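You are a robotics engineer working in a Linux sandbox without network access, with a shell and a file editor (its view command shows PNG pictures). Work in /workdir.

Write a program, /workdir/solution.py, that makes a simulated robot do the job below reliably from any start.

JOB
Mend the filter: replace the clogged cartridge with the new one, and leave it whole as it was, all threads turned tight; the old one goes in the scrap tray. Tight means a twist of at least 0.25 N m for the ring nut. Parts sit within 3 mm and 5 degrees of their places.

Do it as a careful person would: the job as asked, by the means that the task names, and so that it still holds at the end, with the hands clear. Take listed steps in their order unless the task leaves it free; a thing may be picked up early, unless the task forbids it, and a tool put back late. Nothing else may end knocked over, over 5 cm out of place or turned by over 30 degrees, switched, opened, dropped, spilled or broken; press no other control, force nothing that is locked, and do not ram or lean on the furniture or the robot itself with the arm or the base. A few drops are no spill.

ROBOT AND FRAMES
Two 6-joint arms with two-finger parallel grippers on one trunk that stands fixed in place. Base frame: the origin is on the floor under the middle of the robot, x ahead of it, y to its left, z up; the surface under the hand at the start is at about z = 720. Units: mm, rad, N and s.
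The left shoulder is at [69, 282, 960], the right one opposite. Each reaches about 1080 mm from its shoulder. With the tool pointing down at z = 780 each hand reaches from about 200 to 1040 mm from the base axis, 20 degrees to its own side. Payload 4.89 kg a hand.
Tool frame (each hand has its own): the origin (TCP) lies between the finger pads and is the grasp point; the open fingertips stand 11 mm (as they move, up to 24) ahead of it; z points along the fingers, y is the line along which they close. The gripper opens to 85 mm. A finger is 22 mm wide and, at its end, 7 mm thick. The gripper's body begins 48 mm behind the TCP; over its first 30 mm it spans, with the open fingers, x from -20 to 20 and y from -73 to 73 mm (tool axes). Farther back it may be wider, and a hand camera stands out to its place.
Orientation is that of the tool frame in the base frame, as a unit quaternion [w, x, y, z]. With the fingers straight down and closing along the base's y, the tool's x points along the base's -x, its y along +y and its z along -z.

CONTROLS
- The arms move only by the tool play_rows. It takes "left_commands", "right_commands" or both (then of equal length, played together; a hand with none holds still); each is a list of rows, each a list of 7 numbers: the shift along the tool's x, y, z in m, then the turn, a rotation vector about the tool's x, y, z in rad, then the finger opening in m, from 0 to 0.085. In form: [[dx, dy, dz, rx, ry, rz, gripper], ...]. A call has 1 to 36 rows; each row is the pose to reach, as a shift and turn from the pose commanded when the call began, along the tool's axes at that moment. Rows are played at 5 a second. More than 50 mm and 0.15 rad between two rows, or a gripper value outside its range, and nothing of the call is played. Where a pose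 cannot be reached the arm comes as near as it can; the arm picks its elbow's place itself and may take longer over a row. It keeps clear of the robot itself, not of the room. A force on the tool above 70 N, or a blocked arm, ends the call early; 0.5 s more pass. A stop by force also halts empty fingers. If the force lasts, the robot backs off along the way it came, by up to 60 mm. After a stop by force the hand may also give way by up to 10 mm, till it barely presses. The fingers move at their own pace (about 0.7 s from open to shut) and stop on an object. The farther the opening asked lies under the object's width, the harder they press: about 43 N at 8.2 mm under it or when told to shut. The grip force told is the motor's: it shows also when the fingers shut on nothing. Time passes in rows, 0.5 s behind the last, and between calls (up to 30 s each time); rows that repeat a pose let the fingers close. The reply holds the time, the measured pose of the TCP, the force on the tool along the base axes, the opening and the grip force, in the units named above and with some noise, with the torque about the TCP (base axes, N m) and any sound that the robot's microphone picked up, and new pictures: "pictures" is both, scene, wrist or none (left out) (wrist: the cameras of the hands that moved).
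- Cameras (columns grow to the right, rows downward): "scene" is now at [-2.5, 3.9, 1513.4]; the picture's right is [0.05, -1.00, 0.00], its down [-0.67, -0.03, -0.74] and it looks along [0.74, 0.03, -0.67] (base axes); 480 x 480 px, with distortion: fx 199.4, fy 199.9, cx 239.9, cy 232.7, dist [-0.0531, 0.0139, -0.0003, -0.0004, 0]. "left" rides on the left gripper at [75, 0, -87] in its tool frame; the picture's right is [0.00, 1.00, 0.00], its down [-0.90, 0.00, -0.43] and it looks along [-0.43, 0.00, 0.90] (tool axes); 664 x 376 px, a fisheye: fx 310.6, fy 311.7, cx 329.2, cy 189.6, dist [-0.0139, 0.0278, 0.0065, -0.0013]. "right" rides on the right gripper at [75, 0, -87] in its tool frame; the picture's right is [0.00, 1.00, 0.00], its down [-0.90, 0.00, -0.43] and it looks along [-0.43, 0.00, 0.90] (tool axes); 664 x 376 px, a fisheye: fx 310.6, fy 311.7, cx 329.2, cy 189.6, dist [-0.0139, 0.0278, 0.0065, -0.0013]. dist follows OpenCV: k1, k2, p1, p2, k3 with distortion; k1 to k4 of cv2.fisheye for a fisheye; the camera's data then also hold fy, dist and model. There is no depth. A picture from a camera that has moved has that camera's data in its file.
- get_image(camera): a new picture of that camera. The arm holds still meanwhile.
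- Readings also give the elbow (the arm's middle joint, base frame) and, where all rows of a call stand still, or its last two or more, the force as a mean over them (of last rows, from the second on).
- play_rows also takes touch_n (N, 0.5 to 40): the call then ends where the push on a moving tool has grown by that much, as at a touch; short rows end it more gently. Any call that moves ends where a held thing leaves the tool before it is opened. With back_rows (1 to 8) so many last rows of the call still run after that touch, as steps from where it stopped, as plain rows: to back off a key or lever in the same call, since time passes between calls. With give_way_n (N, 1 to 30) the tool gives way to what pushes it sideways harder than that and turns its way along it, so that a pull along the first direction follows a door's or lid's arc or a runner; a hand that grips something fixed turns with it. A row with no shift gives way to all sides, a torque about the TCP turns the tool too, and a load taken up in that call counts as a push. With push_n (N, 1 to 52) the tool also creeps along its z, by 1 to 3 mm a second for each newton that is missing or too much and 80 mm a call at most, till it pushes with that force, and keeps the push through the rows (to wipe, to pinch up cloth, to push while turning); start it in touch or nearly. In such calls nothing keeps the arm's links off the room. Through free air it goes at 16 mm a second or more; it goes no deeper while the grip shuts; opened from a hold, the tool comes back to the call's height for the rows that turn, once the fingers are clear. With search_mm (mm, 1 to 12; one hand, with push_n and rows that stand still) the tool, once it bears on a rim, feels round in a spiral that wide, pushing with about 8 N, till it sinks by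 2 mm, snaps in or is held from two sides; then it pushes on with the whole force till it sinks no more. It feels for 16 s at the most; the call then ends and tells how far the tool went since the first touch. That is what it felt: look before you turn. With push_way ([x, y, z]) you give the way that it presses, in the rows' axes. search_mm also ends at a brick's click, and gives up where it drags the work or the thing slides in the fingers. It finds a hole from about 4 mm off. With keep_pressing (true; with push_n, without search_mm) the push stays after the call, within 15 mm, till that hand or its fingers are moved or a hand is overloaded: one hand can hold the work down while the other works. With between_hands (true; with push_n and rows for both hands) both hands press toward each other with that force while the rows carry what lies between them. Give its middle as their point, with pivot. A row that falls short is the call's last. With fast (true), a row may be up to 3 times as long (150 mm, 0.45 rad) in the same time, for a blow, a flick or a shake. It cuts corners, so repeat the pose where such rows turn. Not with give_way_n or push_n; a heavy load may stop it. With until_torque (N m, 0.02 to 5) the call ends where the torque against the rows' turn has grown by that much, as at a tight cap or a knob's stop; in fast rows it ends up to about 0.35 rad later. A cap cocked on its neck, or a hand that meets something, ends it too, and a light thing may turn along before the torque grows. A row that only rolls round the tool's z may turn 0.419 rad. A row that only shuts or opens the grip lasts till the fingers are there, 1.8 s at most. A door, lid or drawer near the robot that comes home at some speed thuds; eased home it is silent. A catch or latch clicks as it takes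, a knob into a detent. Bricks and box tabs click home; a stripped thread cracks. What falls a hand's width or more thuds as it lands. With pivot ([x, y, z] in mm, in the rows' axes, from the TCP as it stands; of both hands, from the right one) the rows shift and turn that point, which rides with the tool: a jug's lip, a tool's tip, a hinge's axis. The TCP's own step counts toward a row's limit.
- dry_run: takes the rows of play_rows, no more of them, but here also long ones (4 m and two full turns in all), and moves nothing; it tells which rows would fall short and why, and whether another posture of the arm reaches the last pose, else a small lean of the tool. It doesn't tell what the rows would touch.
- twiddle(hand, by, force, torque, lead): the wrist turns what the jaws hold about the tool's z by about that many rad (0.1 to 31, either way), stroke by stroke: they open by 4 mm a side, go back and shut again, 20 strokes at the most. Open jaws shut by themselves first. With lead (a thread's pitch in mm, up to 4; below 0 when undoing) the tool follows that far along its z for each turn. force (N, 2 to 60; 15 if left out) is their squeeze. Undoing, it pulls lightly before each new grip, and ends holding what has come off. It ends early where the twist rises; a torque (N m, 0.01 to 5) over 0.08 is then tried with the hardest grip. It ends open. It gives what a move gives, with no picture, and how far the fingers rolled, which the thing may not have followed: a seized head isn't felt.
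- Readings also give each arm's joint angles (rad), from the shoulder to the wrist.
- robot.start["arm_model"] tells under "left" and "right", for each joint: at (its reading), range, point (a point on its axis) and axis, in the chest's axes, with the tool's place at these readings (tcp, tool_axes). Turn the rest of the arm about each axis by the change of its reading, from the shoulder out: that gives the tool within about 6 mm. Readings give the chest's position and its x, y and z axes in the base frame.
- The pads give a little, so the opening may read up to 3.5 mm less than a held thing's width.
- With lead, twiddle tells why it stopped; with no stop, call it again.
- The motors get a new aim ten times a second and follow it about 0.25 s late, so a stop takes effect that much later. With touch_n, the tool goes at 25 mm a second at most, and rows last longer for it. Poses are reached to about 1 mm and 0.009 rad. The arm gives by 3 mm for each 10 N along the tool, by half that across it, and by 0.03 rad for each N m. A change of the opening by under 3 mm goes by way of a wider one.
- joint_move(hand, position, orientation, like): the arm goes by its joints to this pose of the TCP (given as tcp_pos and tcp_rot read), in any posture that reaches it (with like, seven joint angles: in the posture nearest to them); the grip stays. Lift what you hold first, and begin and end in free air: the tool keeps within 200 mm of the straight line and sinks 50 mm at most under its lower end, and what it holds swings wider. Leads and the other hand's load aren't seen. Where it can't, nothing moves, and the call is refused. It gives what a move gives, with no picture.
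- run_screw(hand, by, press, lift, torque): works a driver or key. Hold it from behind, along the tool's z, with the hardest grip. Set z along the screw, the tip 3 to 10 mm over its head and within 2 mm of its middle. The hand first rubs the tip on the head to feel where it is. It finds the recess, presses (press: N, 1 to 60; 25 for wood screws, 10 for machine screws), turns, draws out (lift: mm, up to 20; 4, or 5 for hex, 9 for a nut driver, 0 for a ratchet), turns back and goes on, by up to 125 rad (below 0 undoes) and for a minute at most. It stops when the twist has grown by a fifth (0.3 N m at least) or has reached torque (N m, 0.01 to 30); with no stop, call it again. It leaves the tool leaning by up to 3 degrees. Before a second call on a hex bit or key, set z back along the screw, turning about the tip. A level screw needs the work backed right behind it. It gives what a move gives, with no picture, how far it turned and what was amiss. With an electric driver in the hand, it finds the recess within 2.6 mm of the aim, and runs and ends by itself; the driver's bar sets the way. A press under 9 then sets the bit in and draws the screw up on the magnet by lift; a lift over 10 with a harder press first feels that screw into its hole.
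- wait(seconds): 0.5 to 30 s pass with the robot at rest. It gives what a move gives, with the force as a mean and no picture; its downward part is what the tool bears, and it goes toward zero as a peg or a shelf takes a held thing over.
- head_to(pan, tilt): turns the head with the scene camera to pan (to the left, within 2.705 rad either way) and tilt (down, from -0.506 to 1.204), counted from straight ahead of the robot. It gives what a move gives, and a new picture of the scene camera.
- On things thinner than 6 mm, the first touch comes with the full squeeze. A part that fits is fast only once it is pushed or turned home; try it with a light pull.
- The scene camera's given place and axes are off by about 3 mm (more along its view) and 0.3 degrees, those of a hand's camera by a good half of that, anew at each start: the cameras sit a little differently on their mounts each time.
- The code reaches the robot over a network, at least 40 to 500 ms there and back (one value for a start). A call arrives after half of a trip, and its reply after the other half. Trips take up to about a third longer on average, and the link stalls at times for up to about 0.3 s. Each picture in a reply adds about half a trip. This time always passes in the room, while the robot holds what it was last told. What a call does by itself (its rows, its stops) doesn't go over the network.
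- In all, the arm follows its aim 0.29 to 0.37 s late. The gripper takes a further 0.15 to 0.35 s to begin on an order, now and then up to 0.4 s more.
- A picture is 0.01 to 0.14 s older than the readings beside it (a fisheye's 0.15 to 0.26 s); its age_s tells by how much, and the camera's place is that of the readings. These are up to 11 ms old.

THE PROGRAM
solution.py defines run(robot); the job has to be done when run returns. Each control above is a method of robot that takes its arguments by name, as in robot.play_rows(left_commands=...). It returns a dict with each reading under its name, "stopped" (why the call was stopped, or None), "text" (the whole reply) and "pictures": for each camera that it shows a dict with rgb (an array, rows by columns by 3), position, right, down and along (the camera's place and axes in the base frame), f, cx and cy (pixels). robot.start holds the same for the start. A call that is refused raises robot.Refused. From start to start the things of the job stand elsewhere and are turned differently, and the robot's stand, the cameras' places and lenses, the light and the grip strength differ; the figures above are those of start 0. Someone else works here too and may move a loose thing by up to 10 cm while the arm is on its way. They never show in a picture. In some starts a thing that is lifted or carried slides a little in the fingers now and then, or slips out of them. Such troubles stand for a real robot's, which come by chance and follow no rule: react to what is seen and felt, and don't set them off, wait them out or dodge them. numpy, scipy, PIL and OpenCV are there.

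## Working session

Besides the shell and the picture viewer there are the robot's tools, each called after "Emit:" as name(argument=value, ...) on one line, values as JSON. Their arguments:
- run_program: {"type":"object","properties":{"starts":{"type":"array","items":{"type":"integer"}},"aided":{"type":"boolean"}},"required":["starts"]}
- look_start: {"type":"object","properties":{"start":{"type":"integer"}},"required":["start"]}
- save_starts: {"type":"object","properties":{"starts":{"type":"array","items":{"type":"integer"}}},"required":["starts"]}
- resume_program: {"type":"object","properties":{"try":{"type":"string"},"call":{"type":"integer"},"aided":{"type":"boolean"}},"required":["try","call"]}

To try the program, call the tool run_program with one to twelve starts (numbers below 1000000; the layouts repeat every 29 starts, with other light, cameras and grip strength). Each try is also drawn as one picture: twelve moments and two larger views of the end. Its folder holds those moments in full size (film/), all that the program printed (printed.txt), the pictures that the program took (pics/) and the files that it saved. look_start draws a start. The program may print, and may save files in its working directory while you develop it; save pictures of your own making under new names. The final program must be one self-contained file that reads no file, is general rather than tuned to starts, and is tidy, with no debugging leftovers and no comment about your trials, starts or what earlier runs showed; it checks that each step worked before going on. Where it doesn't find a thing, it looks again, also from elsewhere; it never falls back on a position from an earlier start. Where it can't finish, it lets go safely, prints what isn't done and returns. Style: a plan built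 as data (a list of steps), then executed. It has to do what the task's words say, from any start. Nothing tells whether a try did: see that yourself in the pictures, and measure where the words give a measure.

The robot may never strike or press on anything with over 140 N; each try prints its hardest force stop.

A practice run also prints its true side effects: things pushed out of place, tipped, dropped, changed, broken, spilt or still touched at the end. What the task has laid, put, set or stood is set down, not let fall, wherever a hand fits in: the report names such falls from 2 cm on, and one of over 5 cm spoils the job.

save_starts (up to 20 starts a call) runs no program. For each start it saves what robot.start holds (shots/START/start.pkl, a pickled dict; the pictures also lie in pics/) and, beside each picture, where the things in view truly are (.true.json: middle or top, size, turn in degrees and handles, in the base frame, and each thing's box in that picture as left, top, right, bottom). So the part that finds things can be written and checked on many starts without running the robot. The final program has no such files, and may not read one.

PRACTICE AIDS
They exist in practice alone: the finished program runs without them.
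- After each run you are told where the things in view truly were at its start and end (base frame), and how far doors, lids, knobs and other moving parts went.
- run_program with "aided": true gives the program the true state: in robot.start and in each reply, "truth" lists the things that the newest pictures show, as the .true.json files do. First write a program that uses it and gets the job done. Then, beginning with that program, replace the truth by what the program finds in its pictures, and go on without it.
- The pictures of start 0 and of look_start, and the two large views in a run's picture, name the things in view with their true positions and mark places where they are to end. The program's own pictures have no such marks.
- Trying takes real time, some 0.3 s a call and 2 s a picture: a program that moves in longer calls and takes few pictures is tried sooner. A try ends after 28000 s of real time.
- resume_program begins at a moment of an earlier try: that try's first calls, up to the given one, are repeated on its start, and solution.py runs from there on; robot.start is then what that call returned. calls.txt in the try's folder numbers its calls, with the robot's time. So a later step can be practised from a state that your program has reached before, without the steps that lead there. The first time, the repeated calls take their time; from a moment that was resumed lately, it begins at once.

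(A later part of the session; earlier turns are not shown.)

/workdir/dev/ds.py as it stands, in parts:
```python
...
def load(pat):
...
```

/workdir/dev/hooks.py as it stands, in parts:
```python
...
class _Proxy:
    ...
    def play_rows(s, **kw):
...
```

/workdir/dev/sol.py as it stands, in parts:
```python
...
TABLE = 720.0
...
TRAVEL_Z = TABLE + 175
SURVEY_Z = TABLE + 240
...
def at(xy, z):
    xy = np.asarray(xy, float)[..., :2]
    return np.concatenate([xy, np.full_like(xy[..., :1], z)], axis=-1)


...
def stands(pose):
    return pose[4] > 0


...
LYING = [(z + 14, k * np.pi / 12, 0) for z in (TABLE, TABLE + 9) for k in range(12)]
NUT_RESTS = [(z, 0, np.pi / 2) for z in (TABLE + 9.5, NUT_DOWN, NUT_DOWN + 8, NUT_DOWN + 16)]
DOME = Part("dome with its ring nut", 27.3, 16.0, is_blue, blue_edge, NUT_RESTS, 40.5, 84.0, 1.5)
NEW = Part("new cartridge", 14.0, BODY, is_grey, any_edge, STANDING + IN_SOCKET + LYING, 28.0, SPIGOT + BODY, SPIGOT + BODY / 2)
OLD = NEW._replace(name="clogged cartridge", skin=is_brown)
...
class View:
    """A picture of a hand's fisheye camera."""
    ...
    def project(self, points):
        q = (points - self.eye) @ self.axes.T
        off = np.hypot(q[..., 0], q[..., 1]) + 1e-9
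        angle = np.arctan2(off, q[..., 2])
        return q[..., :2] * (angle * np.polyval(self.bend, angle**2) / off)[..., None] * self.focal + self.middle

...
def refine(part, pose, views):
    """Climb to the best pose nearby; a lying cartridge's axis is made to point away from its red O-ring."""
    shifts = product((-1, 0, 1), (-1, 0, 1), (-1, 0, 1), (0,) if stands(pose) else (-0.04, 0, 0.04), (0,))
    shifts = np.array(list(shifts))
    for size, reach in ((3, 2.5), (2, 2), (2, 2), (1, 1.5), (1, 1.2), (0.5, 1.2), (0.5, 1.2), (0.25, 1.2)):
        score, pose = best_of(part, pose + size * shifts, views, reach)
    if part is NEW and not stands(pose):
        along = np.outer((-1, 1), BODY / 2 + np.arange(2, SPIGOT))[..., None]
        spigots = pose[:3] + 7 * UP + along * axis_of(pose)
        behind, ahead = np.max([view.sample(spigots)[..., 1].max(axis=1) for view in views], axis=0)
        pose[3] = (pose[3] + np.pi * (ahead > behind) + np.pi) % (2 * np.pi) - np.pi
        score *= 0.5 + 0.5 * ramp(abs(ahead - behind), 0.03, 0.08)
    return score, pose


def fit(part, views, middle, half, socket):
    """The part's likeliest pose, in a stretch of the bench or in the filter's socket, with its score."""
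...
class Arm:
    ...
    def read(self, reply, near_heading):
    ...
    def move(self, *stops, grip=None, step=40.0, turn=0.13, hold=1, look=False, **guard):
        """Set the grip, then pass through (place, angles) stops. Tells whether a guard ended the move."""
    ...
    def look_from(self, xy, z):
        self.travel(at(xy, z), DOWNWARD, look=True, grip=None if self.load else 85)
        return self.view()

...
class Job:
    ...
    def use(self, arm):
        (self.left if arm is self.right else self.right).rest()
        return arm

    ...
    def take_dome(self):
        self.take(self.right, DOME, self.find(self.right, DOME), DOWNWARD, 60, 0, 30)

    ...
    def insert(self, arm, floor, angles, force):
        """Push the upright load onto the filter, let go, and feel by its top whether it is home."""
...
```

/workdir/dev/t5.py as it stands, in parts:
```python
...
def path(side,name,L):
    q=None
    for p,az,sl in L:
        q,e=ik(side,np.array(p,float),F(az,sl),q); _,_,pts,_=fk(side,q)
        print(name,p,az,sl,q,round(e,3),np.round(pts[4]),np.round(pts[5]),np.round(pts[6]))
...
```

View /tmp/m.png

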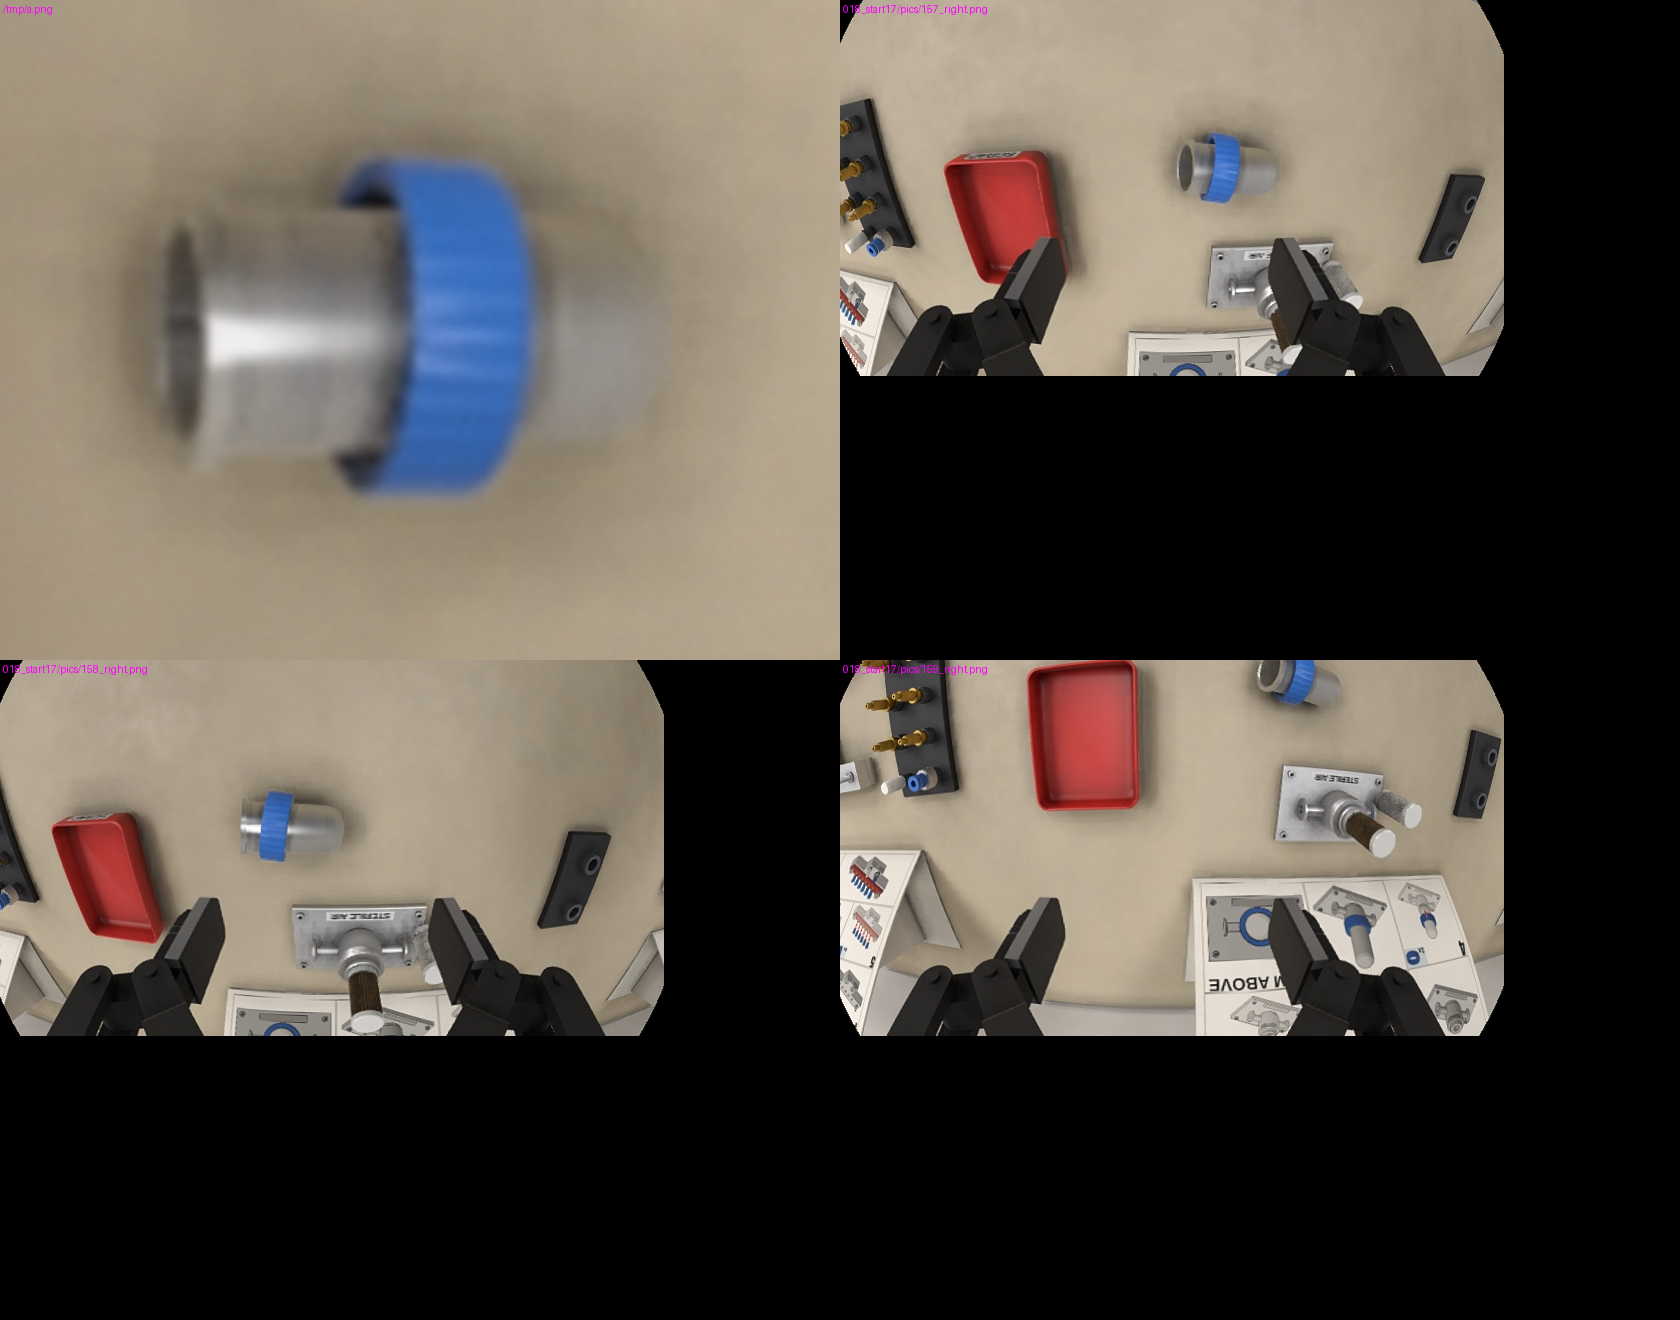

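```bash
cd /workdir; cp dev/sol.py dev/new.py; python3 - <<'E'
import re
s=open('dev/new.py').read()
s=s.replace("    return pose[4] > 0\n","    return pose[4] > 1\n")
s=s.replace("NUT_DOWN + 16)]\n","NUT_DOWN + 16)]\nNUT_RESTS += [(TABLE + 28, k * np.pi / 12, 0) for k in range(12)]\n")
open('dev/new.py','w').write(s)
E
cat > dev/t8.py <<'E'
import sys,pickle,time
sys.path.insert(0,'dev')
from new import *
D=pickle.load(open('runs/019_start127/data.pkl','rb'))
for d in D:
    if d['n'] in range(143,153):
        t0=time.time()
        v=View(d['pic'],d['err'])
        s,p=fit(DOME,[v],d['p'][:2]-(20,0),(150,240),np.array([632,35]))
        print(d['n'],round(s,2),p.round(2),round(time.time()-t0,2))
E
python3 dev/t8.py; grep -n "STEP" runs/019_start1{18,20,21,22,23,26,28,29,30}/log.txt | grep "put the dome"; for s in 118 120 121 122 123 126 128 129 130; do grep -A1 "STEP put the dome" runs/019_start$s/log.txt | tail -1 | cut -c1-40; done
```

```text
143 0.04 [ 5.0365e+02 -6.7050e+01  7.4600e+02 -1.9000e-01  0.0000e+00] 0.15
144 0.16 [506.4  -96.7  722.5    0.     1.57] 0.16
145 0.24 [488.7  -47.15 740.75   1.36   0.  ] 0.19
146 0.4 [489.1  -49.85 741.25   1.64   0.  ] 0.17
147 0.05 [ 5.9085e+02 -4.6480e+02  7.3775e+02  6.7000e-01  0.0000e+00] 0.18
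148 0.59 [491.85 -49.   737.75   1.44   0.  ] 0.19
149 0.11 [510.3  -51.95 740.25   2.41   0.  ] 0.17
150 0.47 [488.85 -50.15 747.75   1.56   0.  ] 0.2
151 0.27 [487.55 -53.45 743.75   1.68   0.  ] 0.14
152 0.41 [478.45 -50.3  756.25   1.51   0.  ] 0.15
runs/019_start118/log.txt:158:STEP put the dome and the nut back errs (1.1,-0.3,0.8) (1.8,0.5,1.8) turned 0.00
runs/019_start120/log.txt:158:STEP put the dome and the nut back errs (0.0,2.6,3.2) (-0.5,0.3,-3.5) turned 0.00
runs/019_start121/log.txt:151:STEP put the dome and the nut back errs (0.3,0.6,3.2) (2.0,-0.2,-0.5) turned 0.00
runs/019_start122/log.txt:161:STEP put the dome and the nut back errs (-0.2,0.9,2.2) (-1.5,2.1,5.5) turned 0.00
runs/019_start123/log.txt:168:STEP put the dome and the nut back errs (-0.7,2.0,5.8) (1.6,1.5,-2.2) turned 0.00
runs/019_start126/log.txt:157:STEP put the dome and the nut back errs (-1.2,1.5,-0.2) (0.5,1.0,0.2) turned 0.00
runs/019_start128/log.txt:160:STEP put the dome and the nut back errs (-1.8,1.6,4.8) (0.9,1.3,1.0) turned 0.00
runs/019_start129/log.txt:154:STEP put the dome and the nut back errs (-3.9,1.0,4.8) (-1.9,0.2,0.5) turned 0.00
runs/019_start130/log.txt:162:STEP put the dome and the nut back errs (-0.5,-0.0,2.2) (-1.0,-0.5,3.2) turned 0.00
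112 [323] l use/rest (430.1,429.4,1000.8
114 [351] l use/rest (431.3,431.6,999.4)
109 [328] l use/rest (428.7,428.5,1001.0
114 [357] l use/rest (430.0,428.8,998.9)
121 [342] l use/rest (432.0,427.3,1002.3
111 [327] l use/rest (429.5,433.4,1000.7
115 [348] l use/rest (430.5,429.1,999.6)
109 [326] l use/rest (428.9,431.3,1000.1
116 [365] l use/rest (430.6,428.0,999.1)
```

```bash
cd /workdir; cat > dev/e3.py <<'E'

import pickle
def run(robot):
    job = Job(robot); arm = job.right; job.use(arm)
    rng = np.random.default_rng(int(robot.start['time'] * 10))
    out = []
    def truth(): return {x['name']: x for x in arm.reply['truth']}
    def snap(tag, xy, z):
        arm.look_from(xy, z); T = truth()
        out.append(dict(tag=tag, pic=arm.reply['pictures']['right'], truth=arm.reply['truth'], p=arm.position, err=np.zeros(3)))
        return T
    T = snap('first', (480, -20), 1000)
    job.axis = np.array(T['new cartridge']['centre'][:2]); job.turned = 0
    for k in range(7):
        c = np.array(T['ring nut']['centre'])
        job.last_seen[DOME.name] = c[:2]
        try: job.take_dome()
        except Setback as e: print(e); T = snap('first', c[:2] - (20, 0), 1000); continue
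        a = rng.uniform(0, 2 * np.pi); d = np.array([np.cos(a), np.sin(a), 0])
        mid = at(job.axis + (-190, -60), TABLE + 60 + rng.choice([105, 158, 158]))
        arm.move((at(arm.position, mid[2]), arm.angles), (mid - 110 * d, arm.angles))
        rows = [[*(36 * (k + 1) * d) @ arm.axes / 1000, 0, 0, 0, 0.0305 if k < 1 else 0.05] for k in range(6)]
        arm.load = None; arm.grip = 50
        arm.reply = robot.play_rows(right_commands=np.array(rows).tolist()); arm.read(arm.reply, 0)
        robot.wait(seconds=2)
        T = snap('drop', mid[:2], 1000)
        print(round(a, 2), mid[2], [(n, T[n]['centre'], T[n]['tilt']) for n in ('ring nut', 'filter dome') if n in T])
        if T['filter dome']['tilt'] > 30: break
    c = np.array(T['ring nut']['centre'][:2])
    for d in ((-15, -40), (-15, 40)): snap('inspect', c + d, TRAVEL_Z)
    for d in ((-20, 0), (20, 0), (20, -90), (20, 90), (-50, 0), (90, 0)): snap('more', c + d, TRAVEL_Z)
    for d in ((40, 0), (40, 100), (140, -100)): snap('survey', c + d, SURVEY_Z)
    pickle.dump(out, open('data.pkl', 'wb'))
E
cat dev/sol.py dev/e3.py > solution.py; sed -n 110,114p runs/019_start118/calls.txt
```

```text
110 317.8 s play_rows
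111 319.1 s play_rows
112 323.2 s play_rows
113 326.7 s play_rows
114 329.0 s play_rows
```

Emit:
resume_program(try="019_start118", call=112, aided=true)

```text
start 118: the program ran to its end; ended at 461 s after 57 calls; force stops 0; side effects: filter dome was dropped, not set down; picture: runs/021_start118/film.png
truly, at the start (base frame, mm): filter dome middle [632.0, 35.0, 812.0], turned -90.0 degrees; new cartridge middle [563.0, 387.0, 754.0], turned 131.0 degrees; ring nut middle [632.0, 35.0, 769.0], turned -90.0 degrees; scrap tray top [557.0, -245.0, 724.0], turned -90.0 degrees; cartridge rack middle [567.0, 305.0, 732.0], turned -90.0 degrees; scrap tray middle [557.0, -245.0, 735.0], turned -90.0 degrees; filter leaflet middle [838.0, 154.0, 853.0], turned -86.0 degrees; yellow lead plug middle [494.0, 569.0, 727.0], turned -146.0 degrees; air coupling middle [582.0, -450.0, 757.0], turned -90.0 degrees; black hose plug middle [444.0, 569.0, 727.0], turned -146.0 degrees; brass stem middle [532.0, -450.0, 759.0], turned -90.0 degrees; blue hose plug middle [394.0, 569.0, 727.0], turned -146.0 degrees; brass stem middle [482.0, -450.0, 759.0], turned -90.0 degrees; exhaust silencer middle [582.0, -500.0, 758.0], turned -90.0 degrees
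truly, at the end (base frame, mm): filter dome middle [491.0, -26.0, 744.0], turned -66.0 degrees; new cartridge middle [632.0, 35.0, 801.0], turned 132.0 degrees; ring nut middle [469.0, -37.0, 748.0], turned -64.0 degrees; clogged cartridge middle [574.0, -241.0, 738.0], turned -89.0 degrees; scrap tray top [557.0, -245.0, 724.0], turned -90.0 degrees; scrap tray middle [557.0, -245.0, 735.0], turned -90.0 degrees; black hose plug middle [444.0, 569.0, 727.0], turned -146.0 degrees; blue hose plug middle [394.0, 569.0, 727.0], turned -146.0 degrees; yellow lead plug middle [494.0, 569.0, 727.0], turned -146.0 degrees; cartridge rack middle [567.0, 305.0, 732.0], turned -90.0 degrees; air coupling middle [582.0, -450.0, 757.0], turned -90.0 degrees; brass stem middle [532.0, -450.0, 759.0], turned -90.0 degrees; brass stem middle [482.0, -450.0, 759.0], turned -90.0 degrees; filter leaflet middle [838.0, 154.0, 853.0], turned -86.0 degrees; brass stem middle [432.0, -450.0, 759.0], turned -90.0 degrees; exhaust silencer middle [582.0, -500.0, 758.0], turned -90.0 degrees
4.41 885.0 [('ring nut', [444.0, -2.0, 729.0], 0), ('filter dome', [445.0, -2.0, 762.0], 0)]
1.22 938.0 [('ring nut', [439.0, -50.0, 729.0], 0), ('filter dome', [438.0, -49.0, 762.0], 0)]
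0.79 938.0 [('ring nut', [424.0, -33.0, 729.0], 0), ('filter dome', [424.0, -32.0, 762.0], 0)]
3.64 938.0 [('ring nut', [469.0, -37.0, 748.0], 91), ('filter dome', [491.0, -26.0, 744.0], 100)]
```

Emit:
resume_program(try="019_start120", call=114, aided=true)

```text
start 120: the program ran to its end; ended at 447 s after 36 calls; force stops 0; side effects: none; picture: runs/022_start120/film.png
truly, at the start (base frame, mm): filter dome middle [632.0, 85.0, 812.0], turned -90.0 degrees; new cartridge middle [485.0, 425.0, 754.0], turned -165.0 degrees; ring nut middle [632.0, 85.0, 769.0], turned -90.0 degrees; scrap tray top [557.0, -195.0, 724.0], turned -90.0 degrees; scrap tray middle [557.0, -195.0, 735.0], turned -90.0 degrees; cartridge rack middle [567.0, 355.0, 732.0], turned -90.0 degrees; brass stem middle [532.0, -400.0, 759.0], turned -90.0 degrees; air coupling middle [582.0, -400.0, 757.0], turned -90.0 degrees; brass stem middle [482.0, -400.0, 759.0], turned -90.0 degrees; brass stem middle [432.0, -400.0, 759.0], turned -90.0 degrees; yellow lead plug middle [494.0, 619.0, 727.0], turned -146.0 degrees; exhaust silencer middle [582.0, -450.0, 758.0], turned -90.0 degrees; brass stem middle [532.0, -450.0, 759.0], turned -90.0 degrees; black hose plug middle [444.0, 619.0, 727.0], turned -146.0 degrees; brass stem middle [482.0, -450.0, 759.0], turned -90.0 degrees; stem rack middle [507.0, -425.0, 733.0], turned -90.0 degrees
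truly, at the end (base frame, mm): filter dome middle [538.0, 67.0, 753.0], turned -69.0 degrees; new cartridge middle [632.0, 85.0, 801.0], turned -165.0 degrees; ring nut middle [550.0, 76.0, 746.0], turned -120.0 degrees; clogged cartridge middle [562.0, -198.0, 738.0], turned -90.0 degrees; scrap tray top [557.0, -195.0, 724.0], turned -90.0 degrees; filter leaflet middle [882.0, 81.0, 853.0], turned -91.0 degrees; scrap tray middle [557.0, -195.0, 735.0], turned -90.0 degrees; cartridge rack middle [567.0, 355.0, 732.0], turned -90.0 degrees; black hose plug middle [444.0, 619.0, 727.0], turned -146.0 degrees; blue hose plug middle [394.0, 619.0, 727.0], turned -146.0 degrees; yellow lead plug middle [494.0, 619.0, 727.0], turned -146.0 degrees; air coupling middle [582.0, -400.0, 757.0], turned -90.0 degrees
2.04 938.0 [('ring nut', [466.0, -17.0, 729.0], 0), ('filter dome', [466.0, -18.0, 762.0], 0)]
4.3 938.0 [('ring nut', [550.0, 76.0, 746.0], 134), ('filter dome', [538.0, 67.0, 753.0], 121)]
```

Emit:
resume_program(try="019_start121", call=109, aided=true)

```text
start 121: the program ran to its end; ended at 414 s after 34 calls; force stops 0; side effects: none; picture: runs/023_start121/film.png
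truly, at the start (base frame, mm): filter dome middle [632.0, 35.0, 812.0], turned -90.0 degrees; new cartridge middle [610.0, 208.0, 754.0], turned 90.0 degrees; ring nut middle [632.0, 35.0, 769.0], turned -90.0 degrees; scrap tray top [557.0, -245.0, 724.0], turned -90.0 degrees; scrap tray middle [557.0, -245.0, 735.0], turned -90.0 degrees; cartridge rack middle [567.0, 305.0, 732.0], turned -90.0 degrees; brass stem middle [532.0, -450.0, 759.0], turned -90.0 degrees; brass stem middle [482.0, -450.0, 759.0], turned -90.0 degrees; air coupling middle [582.0, -450.0, 757.0], turned -90.0 degrees; brass stem middle [432.0, -450.0, 759.0], turned -90.0 degrees; filter leaflet middle [794.0, -68.0, 853.0], turned -96.0 degrees; brass stem middle [532.0, -500.0, 759.0], turned -90.0 degrees; brass stem middle [482.0, -500.0, 759.0], turned -90.0 degrees; exhaust silencer middle [582.0, -500.0, 758.0], turned -90.0 degrees; brass stem middle [432.0, -500.0, 759.0], turned -90.0 degrees; stem rack middle [507.0, -475.0, 733.0], turned -90.0 degrees
truly, at the end (base frame, mm): filter dome middle [494.0, -99.0, 752.0], turned 140.0 degrees; new cartridge middle [632.0, 35.0, 801.0], turned 90.0 degrees; ring nut middle [499.0, -111.0, 747.0], turned 71.0 degrees; clogged cartridge middle [565.0, -240.0, 738.0], turned -90.0 degrees; scrap tray top [557.0, -245.0, 724.0], turned -90.0 degrees; scrap tray middle [557.0, -245.0, 735.0], turned -90.0 degrees; filter leaflet middle [794.0, -68.0, 853.0], turned -96.0 degrees; air coupling middle [582.0, -450.0, 757.0], turned -90.0 degrees; black hose plug middle [444.0, 569.0, 727.0], turned -146.0 degrees; blue hose plug middle [394.0, 569.0, 727.0], turned -146.0 degrees; yellow lead plug middle [494.0, 569.0, 727.0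], turned -146.0 degrees; brass stem middle [532.0, -450.0, 759.0], turned -90.0 degrees; cartridge rack middle [567.0, 305.0, 732.0], turned -90.0 degrees; brass stem middle [482.0, -450.0, 759.0], turned -90.0 degrees; exhaust silencer middle [582.0, -500.0, 758.0], turned -90.0 degrees; brass stem middle [532.0, -500.0, 759.0], turned -90.0 degrees
1.75 885.0 [('ring nut', [447.0, -93.0, 729.0], 0), ('filter dome', [447.0, -92.0, 762.0], 0)]
2.94 938.0 [('ring nut', [499.0, -111.0, 747.0], 131), ('filter dome', [494.0, -99.0, 752.0], 118)]
```

Emit:
resume_program(try="019_start122", call=114, aided=true)

```text
start 122: the program ran to its end; ended at 445 s after 34 calls; force stops 0; side effects: none; picture: runs/024_start122/film.png
truly, at the start (base frame, mm): filter dome middle [632.0, 85.0, 812.0], turned -90.0 degrees; new cartridge middle [479.0, 370.0, 754.0], turned -158.0 degrees; ring nut middle [632.0, 85.0, 769.0], turned -90.0 degrees; scrap tray top [557.0, -195.0, 724.0], turned -90.0 degrees; cartridge rack middle [567.0, 355.0, 732.0], turned -90.0 degrees; scrap tray middle [557.0, -195.0, 735.0], turned -90.0 degrees; filter leaflet middle [869.0, 167.0, 853.0], turned -89.0 degrees
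truly, at the end (base frame, mm): filter dome middle [382.0, -37.0, 743.0], turned -41.0 degrees; new cartridge middle [632.0, 85.0, 801.0], turned -159.0 degrees; ring nut middle [408.0, -13.0, 747.0], turned -47.0 degrees; clogged cartridge middle [565.0, -191.0, 738.0], turned -89.0 degrees; scrap tray top [557.0, -195.0, 724.0], turned -90.0 degrees; scrap tray middle [557.0, -195.0, 735.0], turned -90.0 degrees; cartridge rack middle [567.0, 355.0, 732.0], turned -90.0 degrees; black hose plug middle [444.0, 619.0, 727.0], turned -146.0 degrees; blue hose plug middle [394.0, 619.0, 727.0], turned -146.0 degrees; yellow lead plug middle [494.0, 619.0, 727.0], turned -146.0 degrees; brass stem middle [532.0, -400.0, 759.0], turned -90.0 degrees; air coupling middle [582.0, -400.0, 757.0], turned -90.0 degrees; brass stem middle [482.0, -400.0, 759.0], turned -90.0 degrees; brass stem middle [432.0, -400.0, 759.0], turned -90.0 degrees; stem rack middle [507.0, -425.0, 733.0], turned -90.0 degrees; exhaust silencer middle [582.0, -450.0, 758.0], turned -90.0 degrees
0.24 938.0 [('ring nut', [426.0, 22.0, 729.0], 0), ('filter dome', [427.0, 21.0, 762.0], 0)]
0.75 938.0 [('ring nut', [408.0, -13.0, 747.0], 90), ('filter dome', [382.0, -37.0, 743.0], 97)]
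```

Emit:
resume_program(try="019_start126", call=111, aided=true)

```text
start 126: the program ran to its end; ended at 441 s after 44 calls; force stops 0; side effects: filter dome was dropped, not set down; picture: runs/025_start126/film.png
truly, at the start (base frame, mm): filter dome middle [632.0, 35.0, 812.0], turned -90.0 degrees; new cartridge middle [674.0, 177.0, 754.0], turned -97.0 degrees; ring nut middle [632.0, 35.0, 769.0], turned -90.0 degrees; scrap tray top [557.0, -245.0, 724.0], turned -90.0 degrees; air coupling middle [582.0, -450.0, 757.0], turned -90.0 degrees; cartridge rack middle [567.0, 305.0, 732.0], turned -90.0 degrees; brass stem middle [532.0, -450.0, 759.0], turned -90.0 degrees; scrap tray middle [557.0, -245.0, 735.0], turned -90.0 degrees; exhaust silencer middle [582.0, -500.0, 758.0], turned -90.0 degrees; brass stem middle [482.0, -450.0, 759.0], turned -90.0 degrees; brass stem middle [532.0, -500.0, 759.0], turned -90.0 degrees; brass stem middle [482.0, -500.0, 759.0], turned -90.0 degrees; brass stem middle [432.0, -450.0, 759.0], turned -90.0 degrees; stem rack middle [507.0, -475.0, 733.0], turned -90.0 degrees; brass stem middle [432.0, -500.0, 759.0], turned -90.0 degrees
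truly, at the end (base frame, mm): filter dome middle [464.0, -7.0, 746.0], turned 51.0 degrees; new cartridge middle [632.0, 35.0, 801.0], turned -98.0 degrees; ring nut middle [464.0, -20.0, 748.0], turned 1.0 degrees; clogged cartridge middle [562.0, -245.0, 738.0], turned -90.0 degrees; scrap tray top [557.0, -245.0, 724.0], turned -90.0 degrees; scrap tray middle [557.0, -245.0, 735.0], turned -90.0 degrees; black hose plug middle [444.0, 569.0, 727.0], turned -146.0 degrees; blue hose plug middle [394.0, 569.0, 727.0], turned -146.0 degrees; yellow lead plug middle [494.0, 569.0, 727.0], turned -146.0 degrees; cartridge rack middle [567.0, 305.0, 732.0], turned -90.0 degrees; filter leaflet middle [875.0, 5.0, 853.0], turned -90.0 degrees; air coupling middle [582.0, -450.0, 757.0], turned -90.0 degrees; brass stem middle [532.0, -450.0, 759.0], turned -90.0 degrees; brass stem middle [482.0, -450.0, 759.0], turned -90.0 degrees; brass stem middle [432.0, -450.0, 759.0], turned -90.0 degrees; exhaust silencer middle [582.0, -500.0, 758.0], turned -90.0 degrees
4.51 885.0 [('ring nut', [446.0, -7.0, 729.0], 0), ('filter dome', [446.0, -6.0, 762.0], 0)]
5.03 938.0 [('ring nut', [434.0, 3.0, 729.0], 0), ('filter dome', [433.0, 2.0, 762.0], 0)]
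1.97 938.0 [('ring nut', [464.0, -20.0, 748.0], 91), ('filter dome', [464.0, -7.0, 746.0], 104)]
```

Emit:
resume_program(try="019_start129", call=109, aided=true)

```text
start 129: the program ran to its end; ended at 384 s after 22 calls; force stops 0; side effects: none; picture: runs/026_start129/film.png
truly, at the start (base frame, mm): filter dome middle [632.0, 35.0, 812.0], turned -90.0 degrees; new cartridge middle [451.0, 261.0, 754.0], turned 90.0 degrees; ring nut middle [632.0, 35.0, 769.0], turned -90.0 degrees; scrap tray top [557.0, -245.0, 724.0], turned -90.0 degrees; cartridge rack middle [567.0, 305.0, 732.0], turned -90.0 degrees; scrap tray middle [557.0, -245.0, 735.0], turned -90.0 degrees; air coupling middle [582.0, -450.0, 757.0], turned -90.0 degrees; filter leaflet middle [829.0, -82.0, 853.0], turned -97.0 degrees; brass stem middle [532.0, -450.0, 759.0], turned -90.0 degrees; exhaust silencer middle [582.0, -500.0, 758.0], turned -90.0 degrees; brass stem middle [482.0, -450.0, 759.0], turned -90.0 degrees; brass stem middle [532.0, -500.0, 759.0], turned -90.0 degrees; brass stem middle [432.0, -450.0, 759.0], turned -90.0 degrees; brass stem middle [482.0, -500.0, 759.0], turned -90.0 degrees; stem rack middle [507.0, -475.0, 733.0], turned -90.0 degrees
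truly, at the end (base frame, mm): filter dome middle [535.0, 5.0, 748.0], turned -73.0 degrees; new cartridge middle [632.0, 35.0, 801.0], turned 90.0 degrees; ring nut middle [535.0, 5.0, 749.0], turned -89.0 degrees; clogged cartridge middle [565.0, -243.0, 738.0], turned -91.0 degrees; scrap tray top [557.0, -245.0, 724.0], turned -90.0 degrees; filter leaflet middle [829.0, -82.0, 853.0], turned -97.0 degrees; scrap tray middle [557.0, -245.0, 735.0], turned -90.0 degrees; black hose plug middle [444.0, 569.0, 727.0], turned -146.0 degrees; blue hose plug middle [394.0, 569.0, 727.0], turned -146.0 degrees; yellow lead plug middle [494.0, 569.0, 727.0], turned -146.0 degrees; cartridge rack middle [567.0, 305.0, 732.0], turned -90.0 degrees; air coupling middle [582.0, -450.0, 757.0], turned -90.0 degrees; brass stem middle [532.0, -450.0, 759.0], turned -90.0 degrees
3.64 885.0 [('ring nut', [535.0, 5.0, 749.0], 107), ('filter dome', [535.0, 5.0, 748.0], 107)]
```

```bash
cd /workdir; cp dev/sol.py solution.py; cat > dev/crops.py <<'E'
import sys,pickle
sys.path.insert(0,'dev')
from new import *
from PIL import Image
rows=[]
for r in sys.argv[1:]:
    D=pickle.load(open(r+'/data.pkl','rb'))
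    D=[d for d in D if d['tag'] in('inspect','more')]
    c=np.array([t['centre'] for d in D for t in d['truth'] if t['name']=='ring nut'][-1])
    row=[]
    for d in D:
        v=View(d['pic'],d['err']); u,w=v.project(c)
        im=Image.fromarray(d['pic']['rgb']).crop((int(u-75),int(w-75),int(u+75),int(w+75))).resize((225,225),Image.LANCZOS)
        row.append(np.array(im))
    rows.append(np.hstack(row))
Image.fromarray(np.vstack(rows)).save('/tmp/m.png')
E
python3 dev/crops.py runs/021_start118 runs/022_start120 runs/023_start121 runs/024_start122 runs/025_start126 runs/026_start129
```

```text
(no output)
```

View /tmp/m.png

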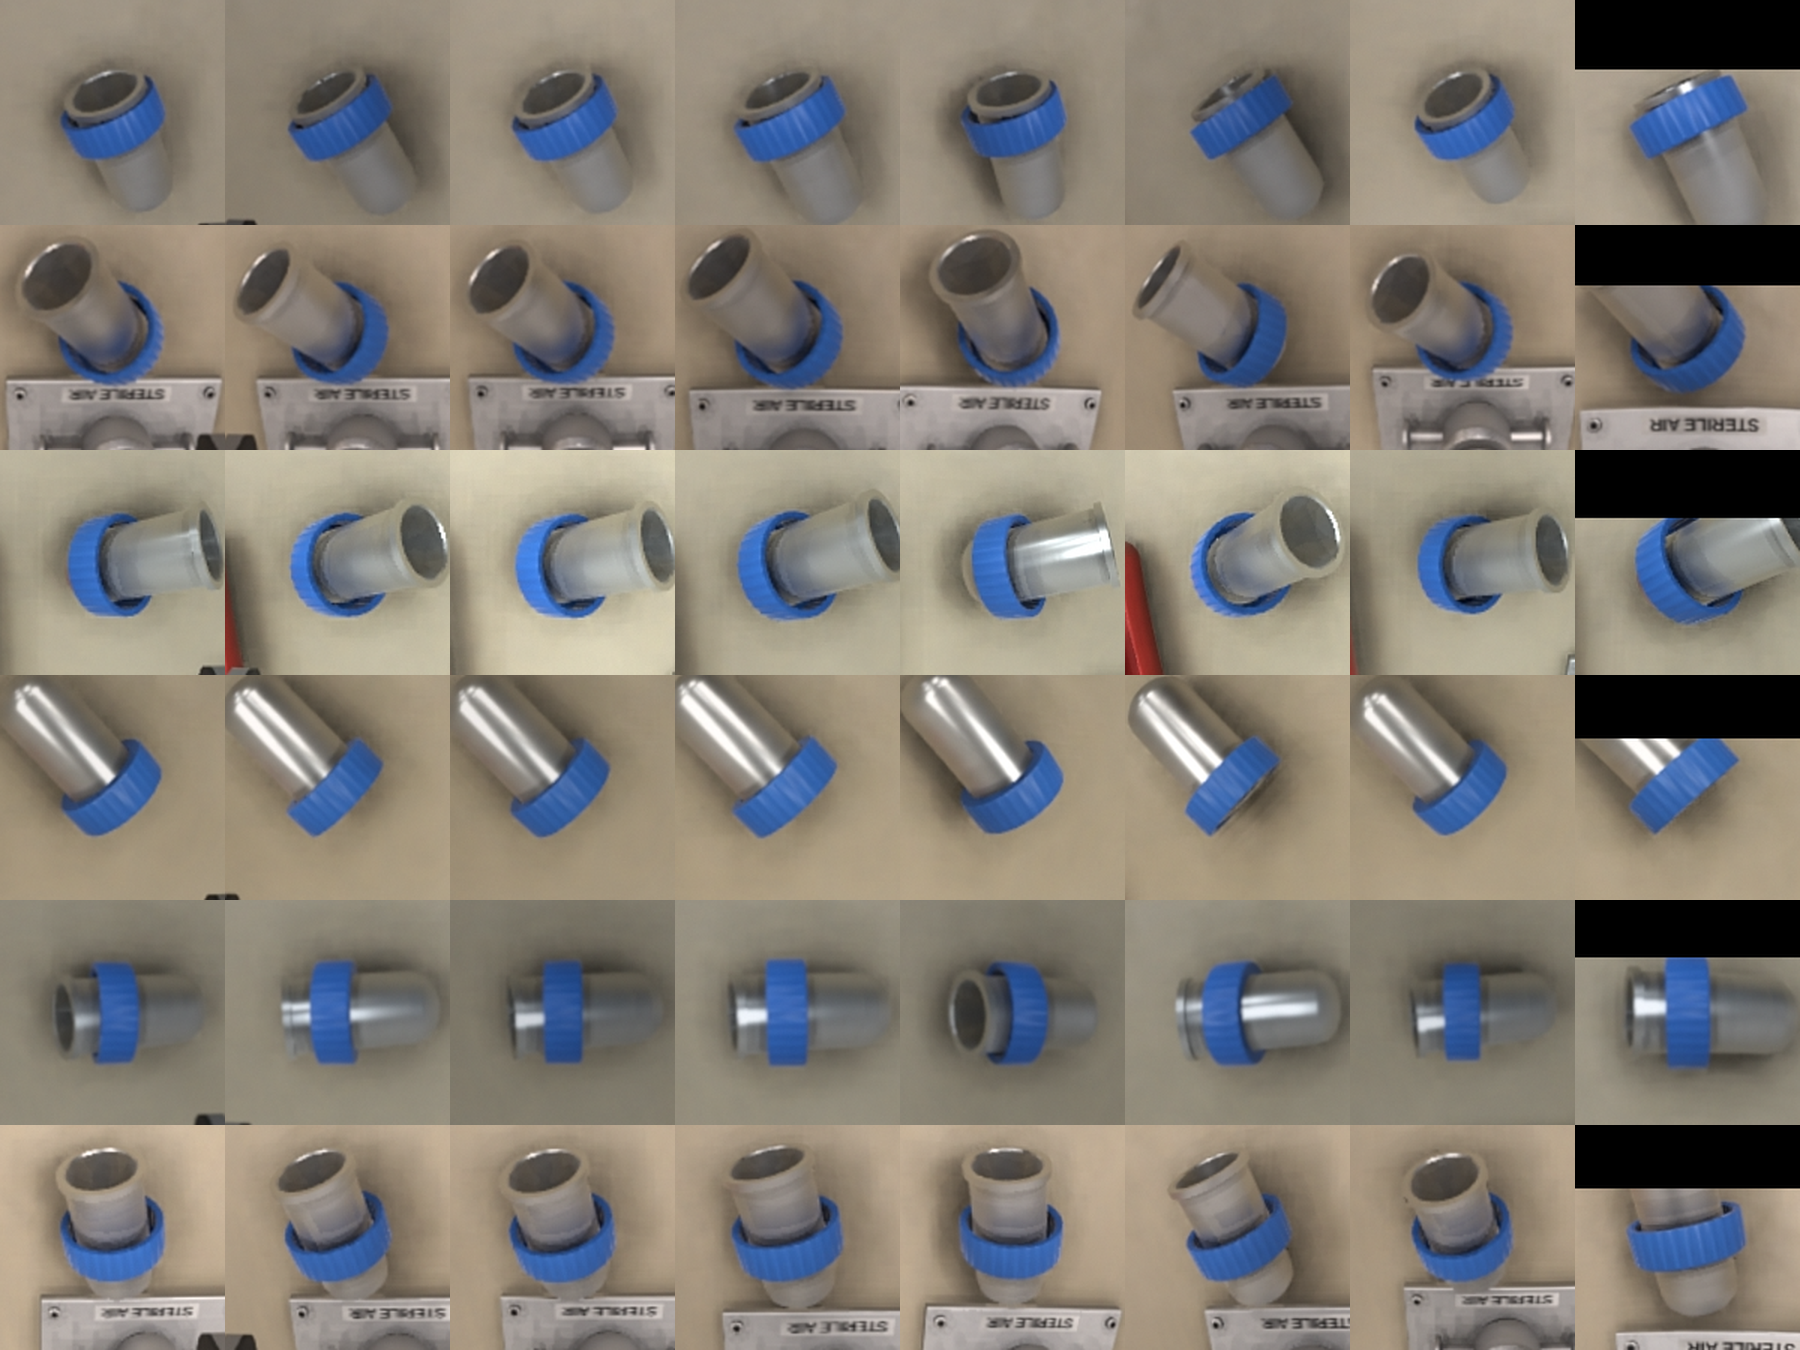

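```bash
cd /workdir; cp dev/sol.py dev/new.py; python3 - <<'E'
s=open('dev/new.py').read()
def rep(a,b):
    global s
    assert s.count(a)==1,(a,s.count(a))
    s=s.replace(a,b)
rep("    return pose[4] > 0\n","    return pose[4] > 1\n")
rep("NUT_DOWN + 16)]\n","NUT_DOWN + 16)]\nNUT_RESTS += [(TABLE + 27.5, k * np.pi / 8, rise) for rise in (-0.1, -0.6) for k in range(16)]\n")
rep("""    shifts = product((-1, 0, 1), (-1, 0, 1), (-1, 0, 1), (0,) if stands(pose) else (-0.04, 0, 0.04), (0,))
    shifts = np.array(list(shifts))
""","""    turns = (0,) if stands(pose) else (-0.04, 0, 0.04)
    shifts = np.array(list(product((-1, 0, 1), (-1, 0, 1), (-1, 0, 1), turns, turns if part is DOME else (0,))))
""")
open('dev/new.py','w').write(s)
E
cat > dev/t8.py <<'E'
import sys,pickle,time
sys.path.insert(0,'dev')
from new import *
np.set_printoptions(suppress=True,linewidth=200)
for r in sys.argv[1:]:
    D=pickle.load(open(r+'/data.pkl','rb'))
    T={t['name']:t for d in D for t in d['truth']}
    c=np.array(T['ring nut']['centre']); ax=np.array(T['new cartridge']['centre'][:2])
    print(r,c,T['ring nut']['tilt'], np.radians(90-T['ring nut']['tilt']).round(2))
    vs=[View(d['pic'],d['err']) for d in D if d['tag']=='inspect']
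    t0=time.time(); s,p=fit(DOME,vs,c[:2],(110,110),ax)
    print('  inspect',round(s,2),(p[:3]-c).round(1),p[3:].round(2),round(time.time()-t0,2))
    for d in D:
        if d['tag']=='survey':
            t0=time.time(); s,p=fit(DOME,[View(d['pic'],d['err'])],d['p'][:2]-(20,0),(150,240),ax)
            print('  survey',round(s,2),(p[:3]-c).round(1),p[3:].round(2),round(time.time()-t0,2))
E
python3 dev/t8.py runs/02[1-6]_*
```

```text
runs/021_start118 [469. -37. 748.] 91 -0.02
  inspect 0.82 [ 2.8  0.2 -2.2] [3.61 0.05] 0.56
  survey 1.03 [ 4.2  1.1 -8.8] [ 0.48 -0.  ] 0.69
  survey 1.08 [ 2.6 -1.9 -8.5] [ 3.64 -0.05] 0.72
  survey 0.05 [36.5 -7.2  0.5] [ 2.58 -0.81] 0.61
runs/022_start120 [550.  76. 746.] 134 -0.77
  inspect 0.89 [-2.5 -2.5 -3.8] [ 0.57 -0.94] 0.59
  survey 0.99 [-1.6 -1.8 -5.8] [ 0.7  -0.87] 0.6
  survey 0.89 [-1.9 -0.8 -3.8] [ 0.84 -0.86] 0.58
  survey 0.18 [18.4 -5.2  1.8] [ 0.18 -0.1 ] 0.49
runs/023_start121 [ 499. -111.  747.] 131 -0.72
  inspect 0.99 [ 2.   1.8 -3.8] [ 5.33 -0.85] 0.55
  survey 1.02 [ 2.   1.9 -5.8] [ 5.21 -0.86] 0.61
  survey 0.97 [ 0.9  2.8 -2.2] [ 5.1  -0.97] 0.56
  survey 0.6 [234.9 -80.4  -6.2] [ 6.28 -0.99] 0.51
runs/024_start122 [408. -13. 747.] 90 0.0
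  inspect 0.95 [-0.5 -2.  -0.2] [0.74 0.01] 0.56
  survey 1.09 [-1.2 -2.7 -5.2] [ 0.74 -0.02] 0.88
  survey 1.0 [-3.6 -7.2 -5.8] [3.88 0.05] 0.71
  survey 0.0 [ -22.5 -350.4  -27.8] [0.   1.57] 0.53
runs/025_start126 [464. -20. 748.] 91 -0.02
  inspect 0.73 [ 1.2 -4.2 -5.8] [ 1.47 -0.32] 0.51
  survey 1.05 [  0.4  -1.7 -10.8] [ 1.58 -0.11] 0.57
  survey 0.84 [ 0.4 -5.3 -9.8] [4.73 0.04] 0.57
  survey 0.15 [26.5  2.9 -3.8] [ 4.41 -0.35] 0.55
runs/026_start129 [535.   5. 749.] 107 -0.3
  inspect 1.0 [-2.8 -0.8 -1.8] [ 0.22 -0.36] 0.57
  survey 0.96 [-2.  -1.2 -7.2] [ 0.2 -0.4] 0.65
  survey 0.89 [-1.4 -3.5 -8.2] [ 0.18 -0.38] 0.75
  survey 0.04 [ 201.5 -216.1   -4. ] [ 5.91 -0.27] 0.44
```

```bash
cd /workdir; cat > dev/t9.py <<'E'
import sys,pickle,time
sys.path.insert(0,'dev')
from new import *
from multiprocessing import Pool
np.set_printoptions(suppress=True,linewidth=200)
def one(r):
    out=[]
    D=pickle.load(open(r+'/data.pkl','rb'))
    ax=None
    for i,d in enumerate(D):
        T={t['name']:t for t in d['truth'] or []}
        if 'ring nut' in T:
            c=np.array(T['ring nut']['centre'])
            if ax is None: ax=c[:2]
        if ax is None: continue
        if d['tag'].startswith('inspect') and i+1<len(D) and D[i+1]['tag'].startswith('inspect') and abs(D[i+1]['p'][1]-d['p'][1]-80)<8:
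            vs=[View(x['pic'],x['err']) for x in D[i:i+2]]
            near=(d['p'][:2]+D[i+1]['p'][:2])/2+(15,0)
            s,p=fit(DOME,vs,near,(110,110),ax); kind='inspect'
        elif d['tag'].startswith('find/'):
            s,p=fit(DOME,[View(d['pic'],d['err'])],d['p'][:2]-(20,0),(150,240),ax); kind='survey'
        else: continue
        if p is None: continue
        out.append((r,d['n'],kind,round(s,2),p.round(2),bool(stands(p)),round(float(np.linalg.norm(p[:3]-c)),1)))
    return out
if __name__=='__main__':
    R=[x for o in Pool(8).map(one,sys.argv[1:]) for x in o]
    for kind in('inspect','survey'):
        good=[x[3] for x in R if x[2]==kind and x[6]<12 and x[5]]
        print(kind,len(good),min(good))
        for x in R:
            if x[2]==kind and x[3]>0.4 and not(x[6]<12 and x[5]): print('  ',*x)
E
nproc; python3 dev/t9.py runs/017_* runs/019_*
```

```text
2
inspect 113 0.62
survey 41 0.53
   runs/019_start127 146 survey 0.65 [490.35 -52.35 739.25   1.46  -0.43] False 10.5
   runs/019_start127 148 survey 0.8 [490.6  -54.75 739.25   4.58   0.27] False 10.0
   runs/019_start127 150 survey 0.45 [489.35 -50.65 745.5    4.74  -0.09] False 6.4
   runs/019_start127 151 survey 0.53 [490.55 -56.7  742.75   1.    -0.67] False 6.5
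   runs/019_start127 152 survey 0.46 [481.2  -51.3  753.     1.57  -0.07] False 9.9
   runs/019_start127 156 survey 0.64 [489.6  -55.85 743.25   1.43  -0.43] False 5.8
   runs/019_start127 158 survey 0.78 [490.45 -56.   740.25   1.43  -0.36] False 8.9
   runs/019_start127 160 survey 0.47 [488.85 -50.95 748.     4.7    0.05] False 5.2
   runs/019_start127 162 survey 0.46 [479.55 -50.6  755.25   1.55  -0.07] False 12.6
   runs/019_start127 166 survey 0.68 [490.35 -52.65 739.25   1.39  -0.51] False 10.4
   runs/019_start127 168 survey 0.82 [491.15 -55.7  738.75   1.42  -0.34] False 10.5
   runs/019_start127 170 survey 0.46 [488.7  -50.05 749.     1.55  -0.05] False 6.0
   runs/019_start127 171 survey 0.51 [487.2  -61.15 747.75   1.14  -0.63] False 5.6
   runs/019_start127 172 survey 0.47 [478.55 -50.6  756.25   1.56  -0.08] False 13.8
   runs/019_start127 176 survey 0.62 [489.8  -52.45 739.25   1.55  -0.43] False 10.4
   runs/019_start127 178 survey 0.81 [491.   -55.4  738.     1.44  -0.31] False 11.2
   runs/019_start127 180 survey 0.44 [489.1  -49.95 747.     4.72  -0.05] False 6.4
   runs/019_start127 181 survey 0.52 [488.1  -59.65 746.25   0.99  -0.71] False 4.7
   runs/019_start127 182 survey 0.42 [481.55 -51.2  751.75   1.56  -0.07] False 9.3
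```

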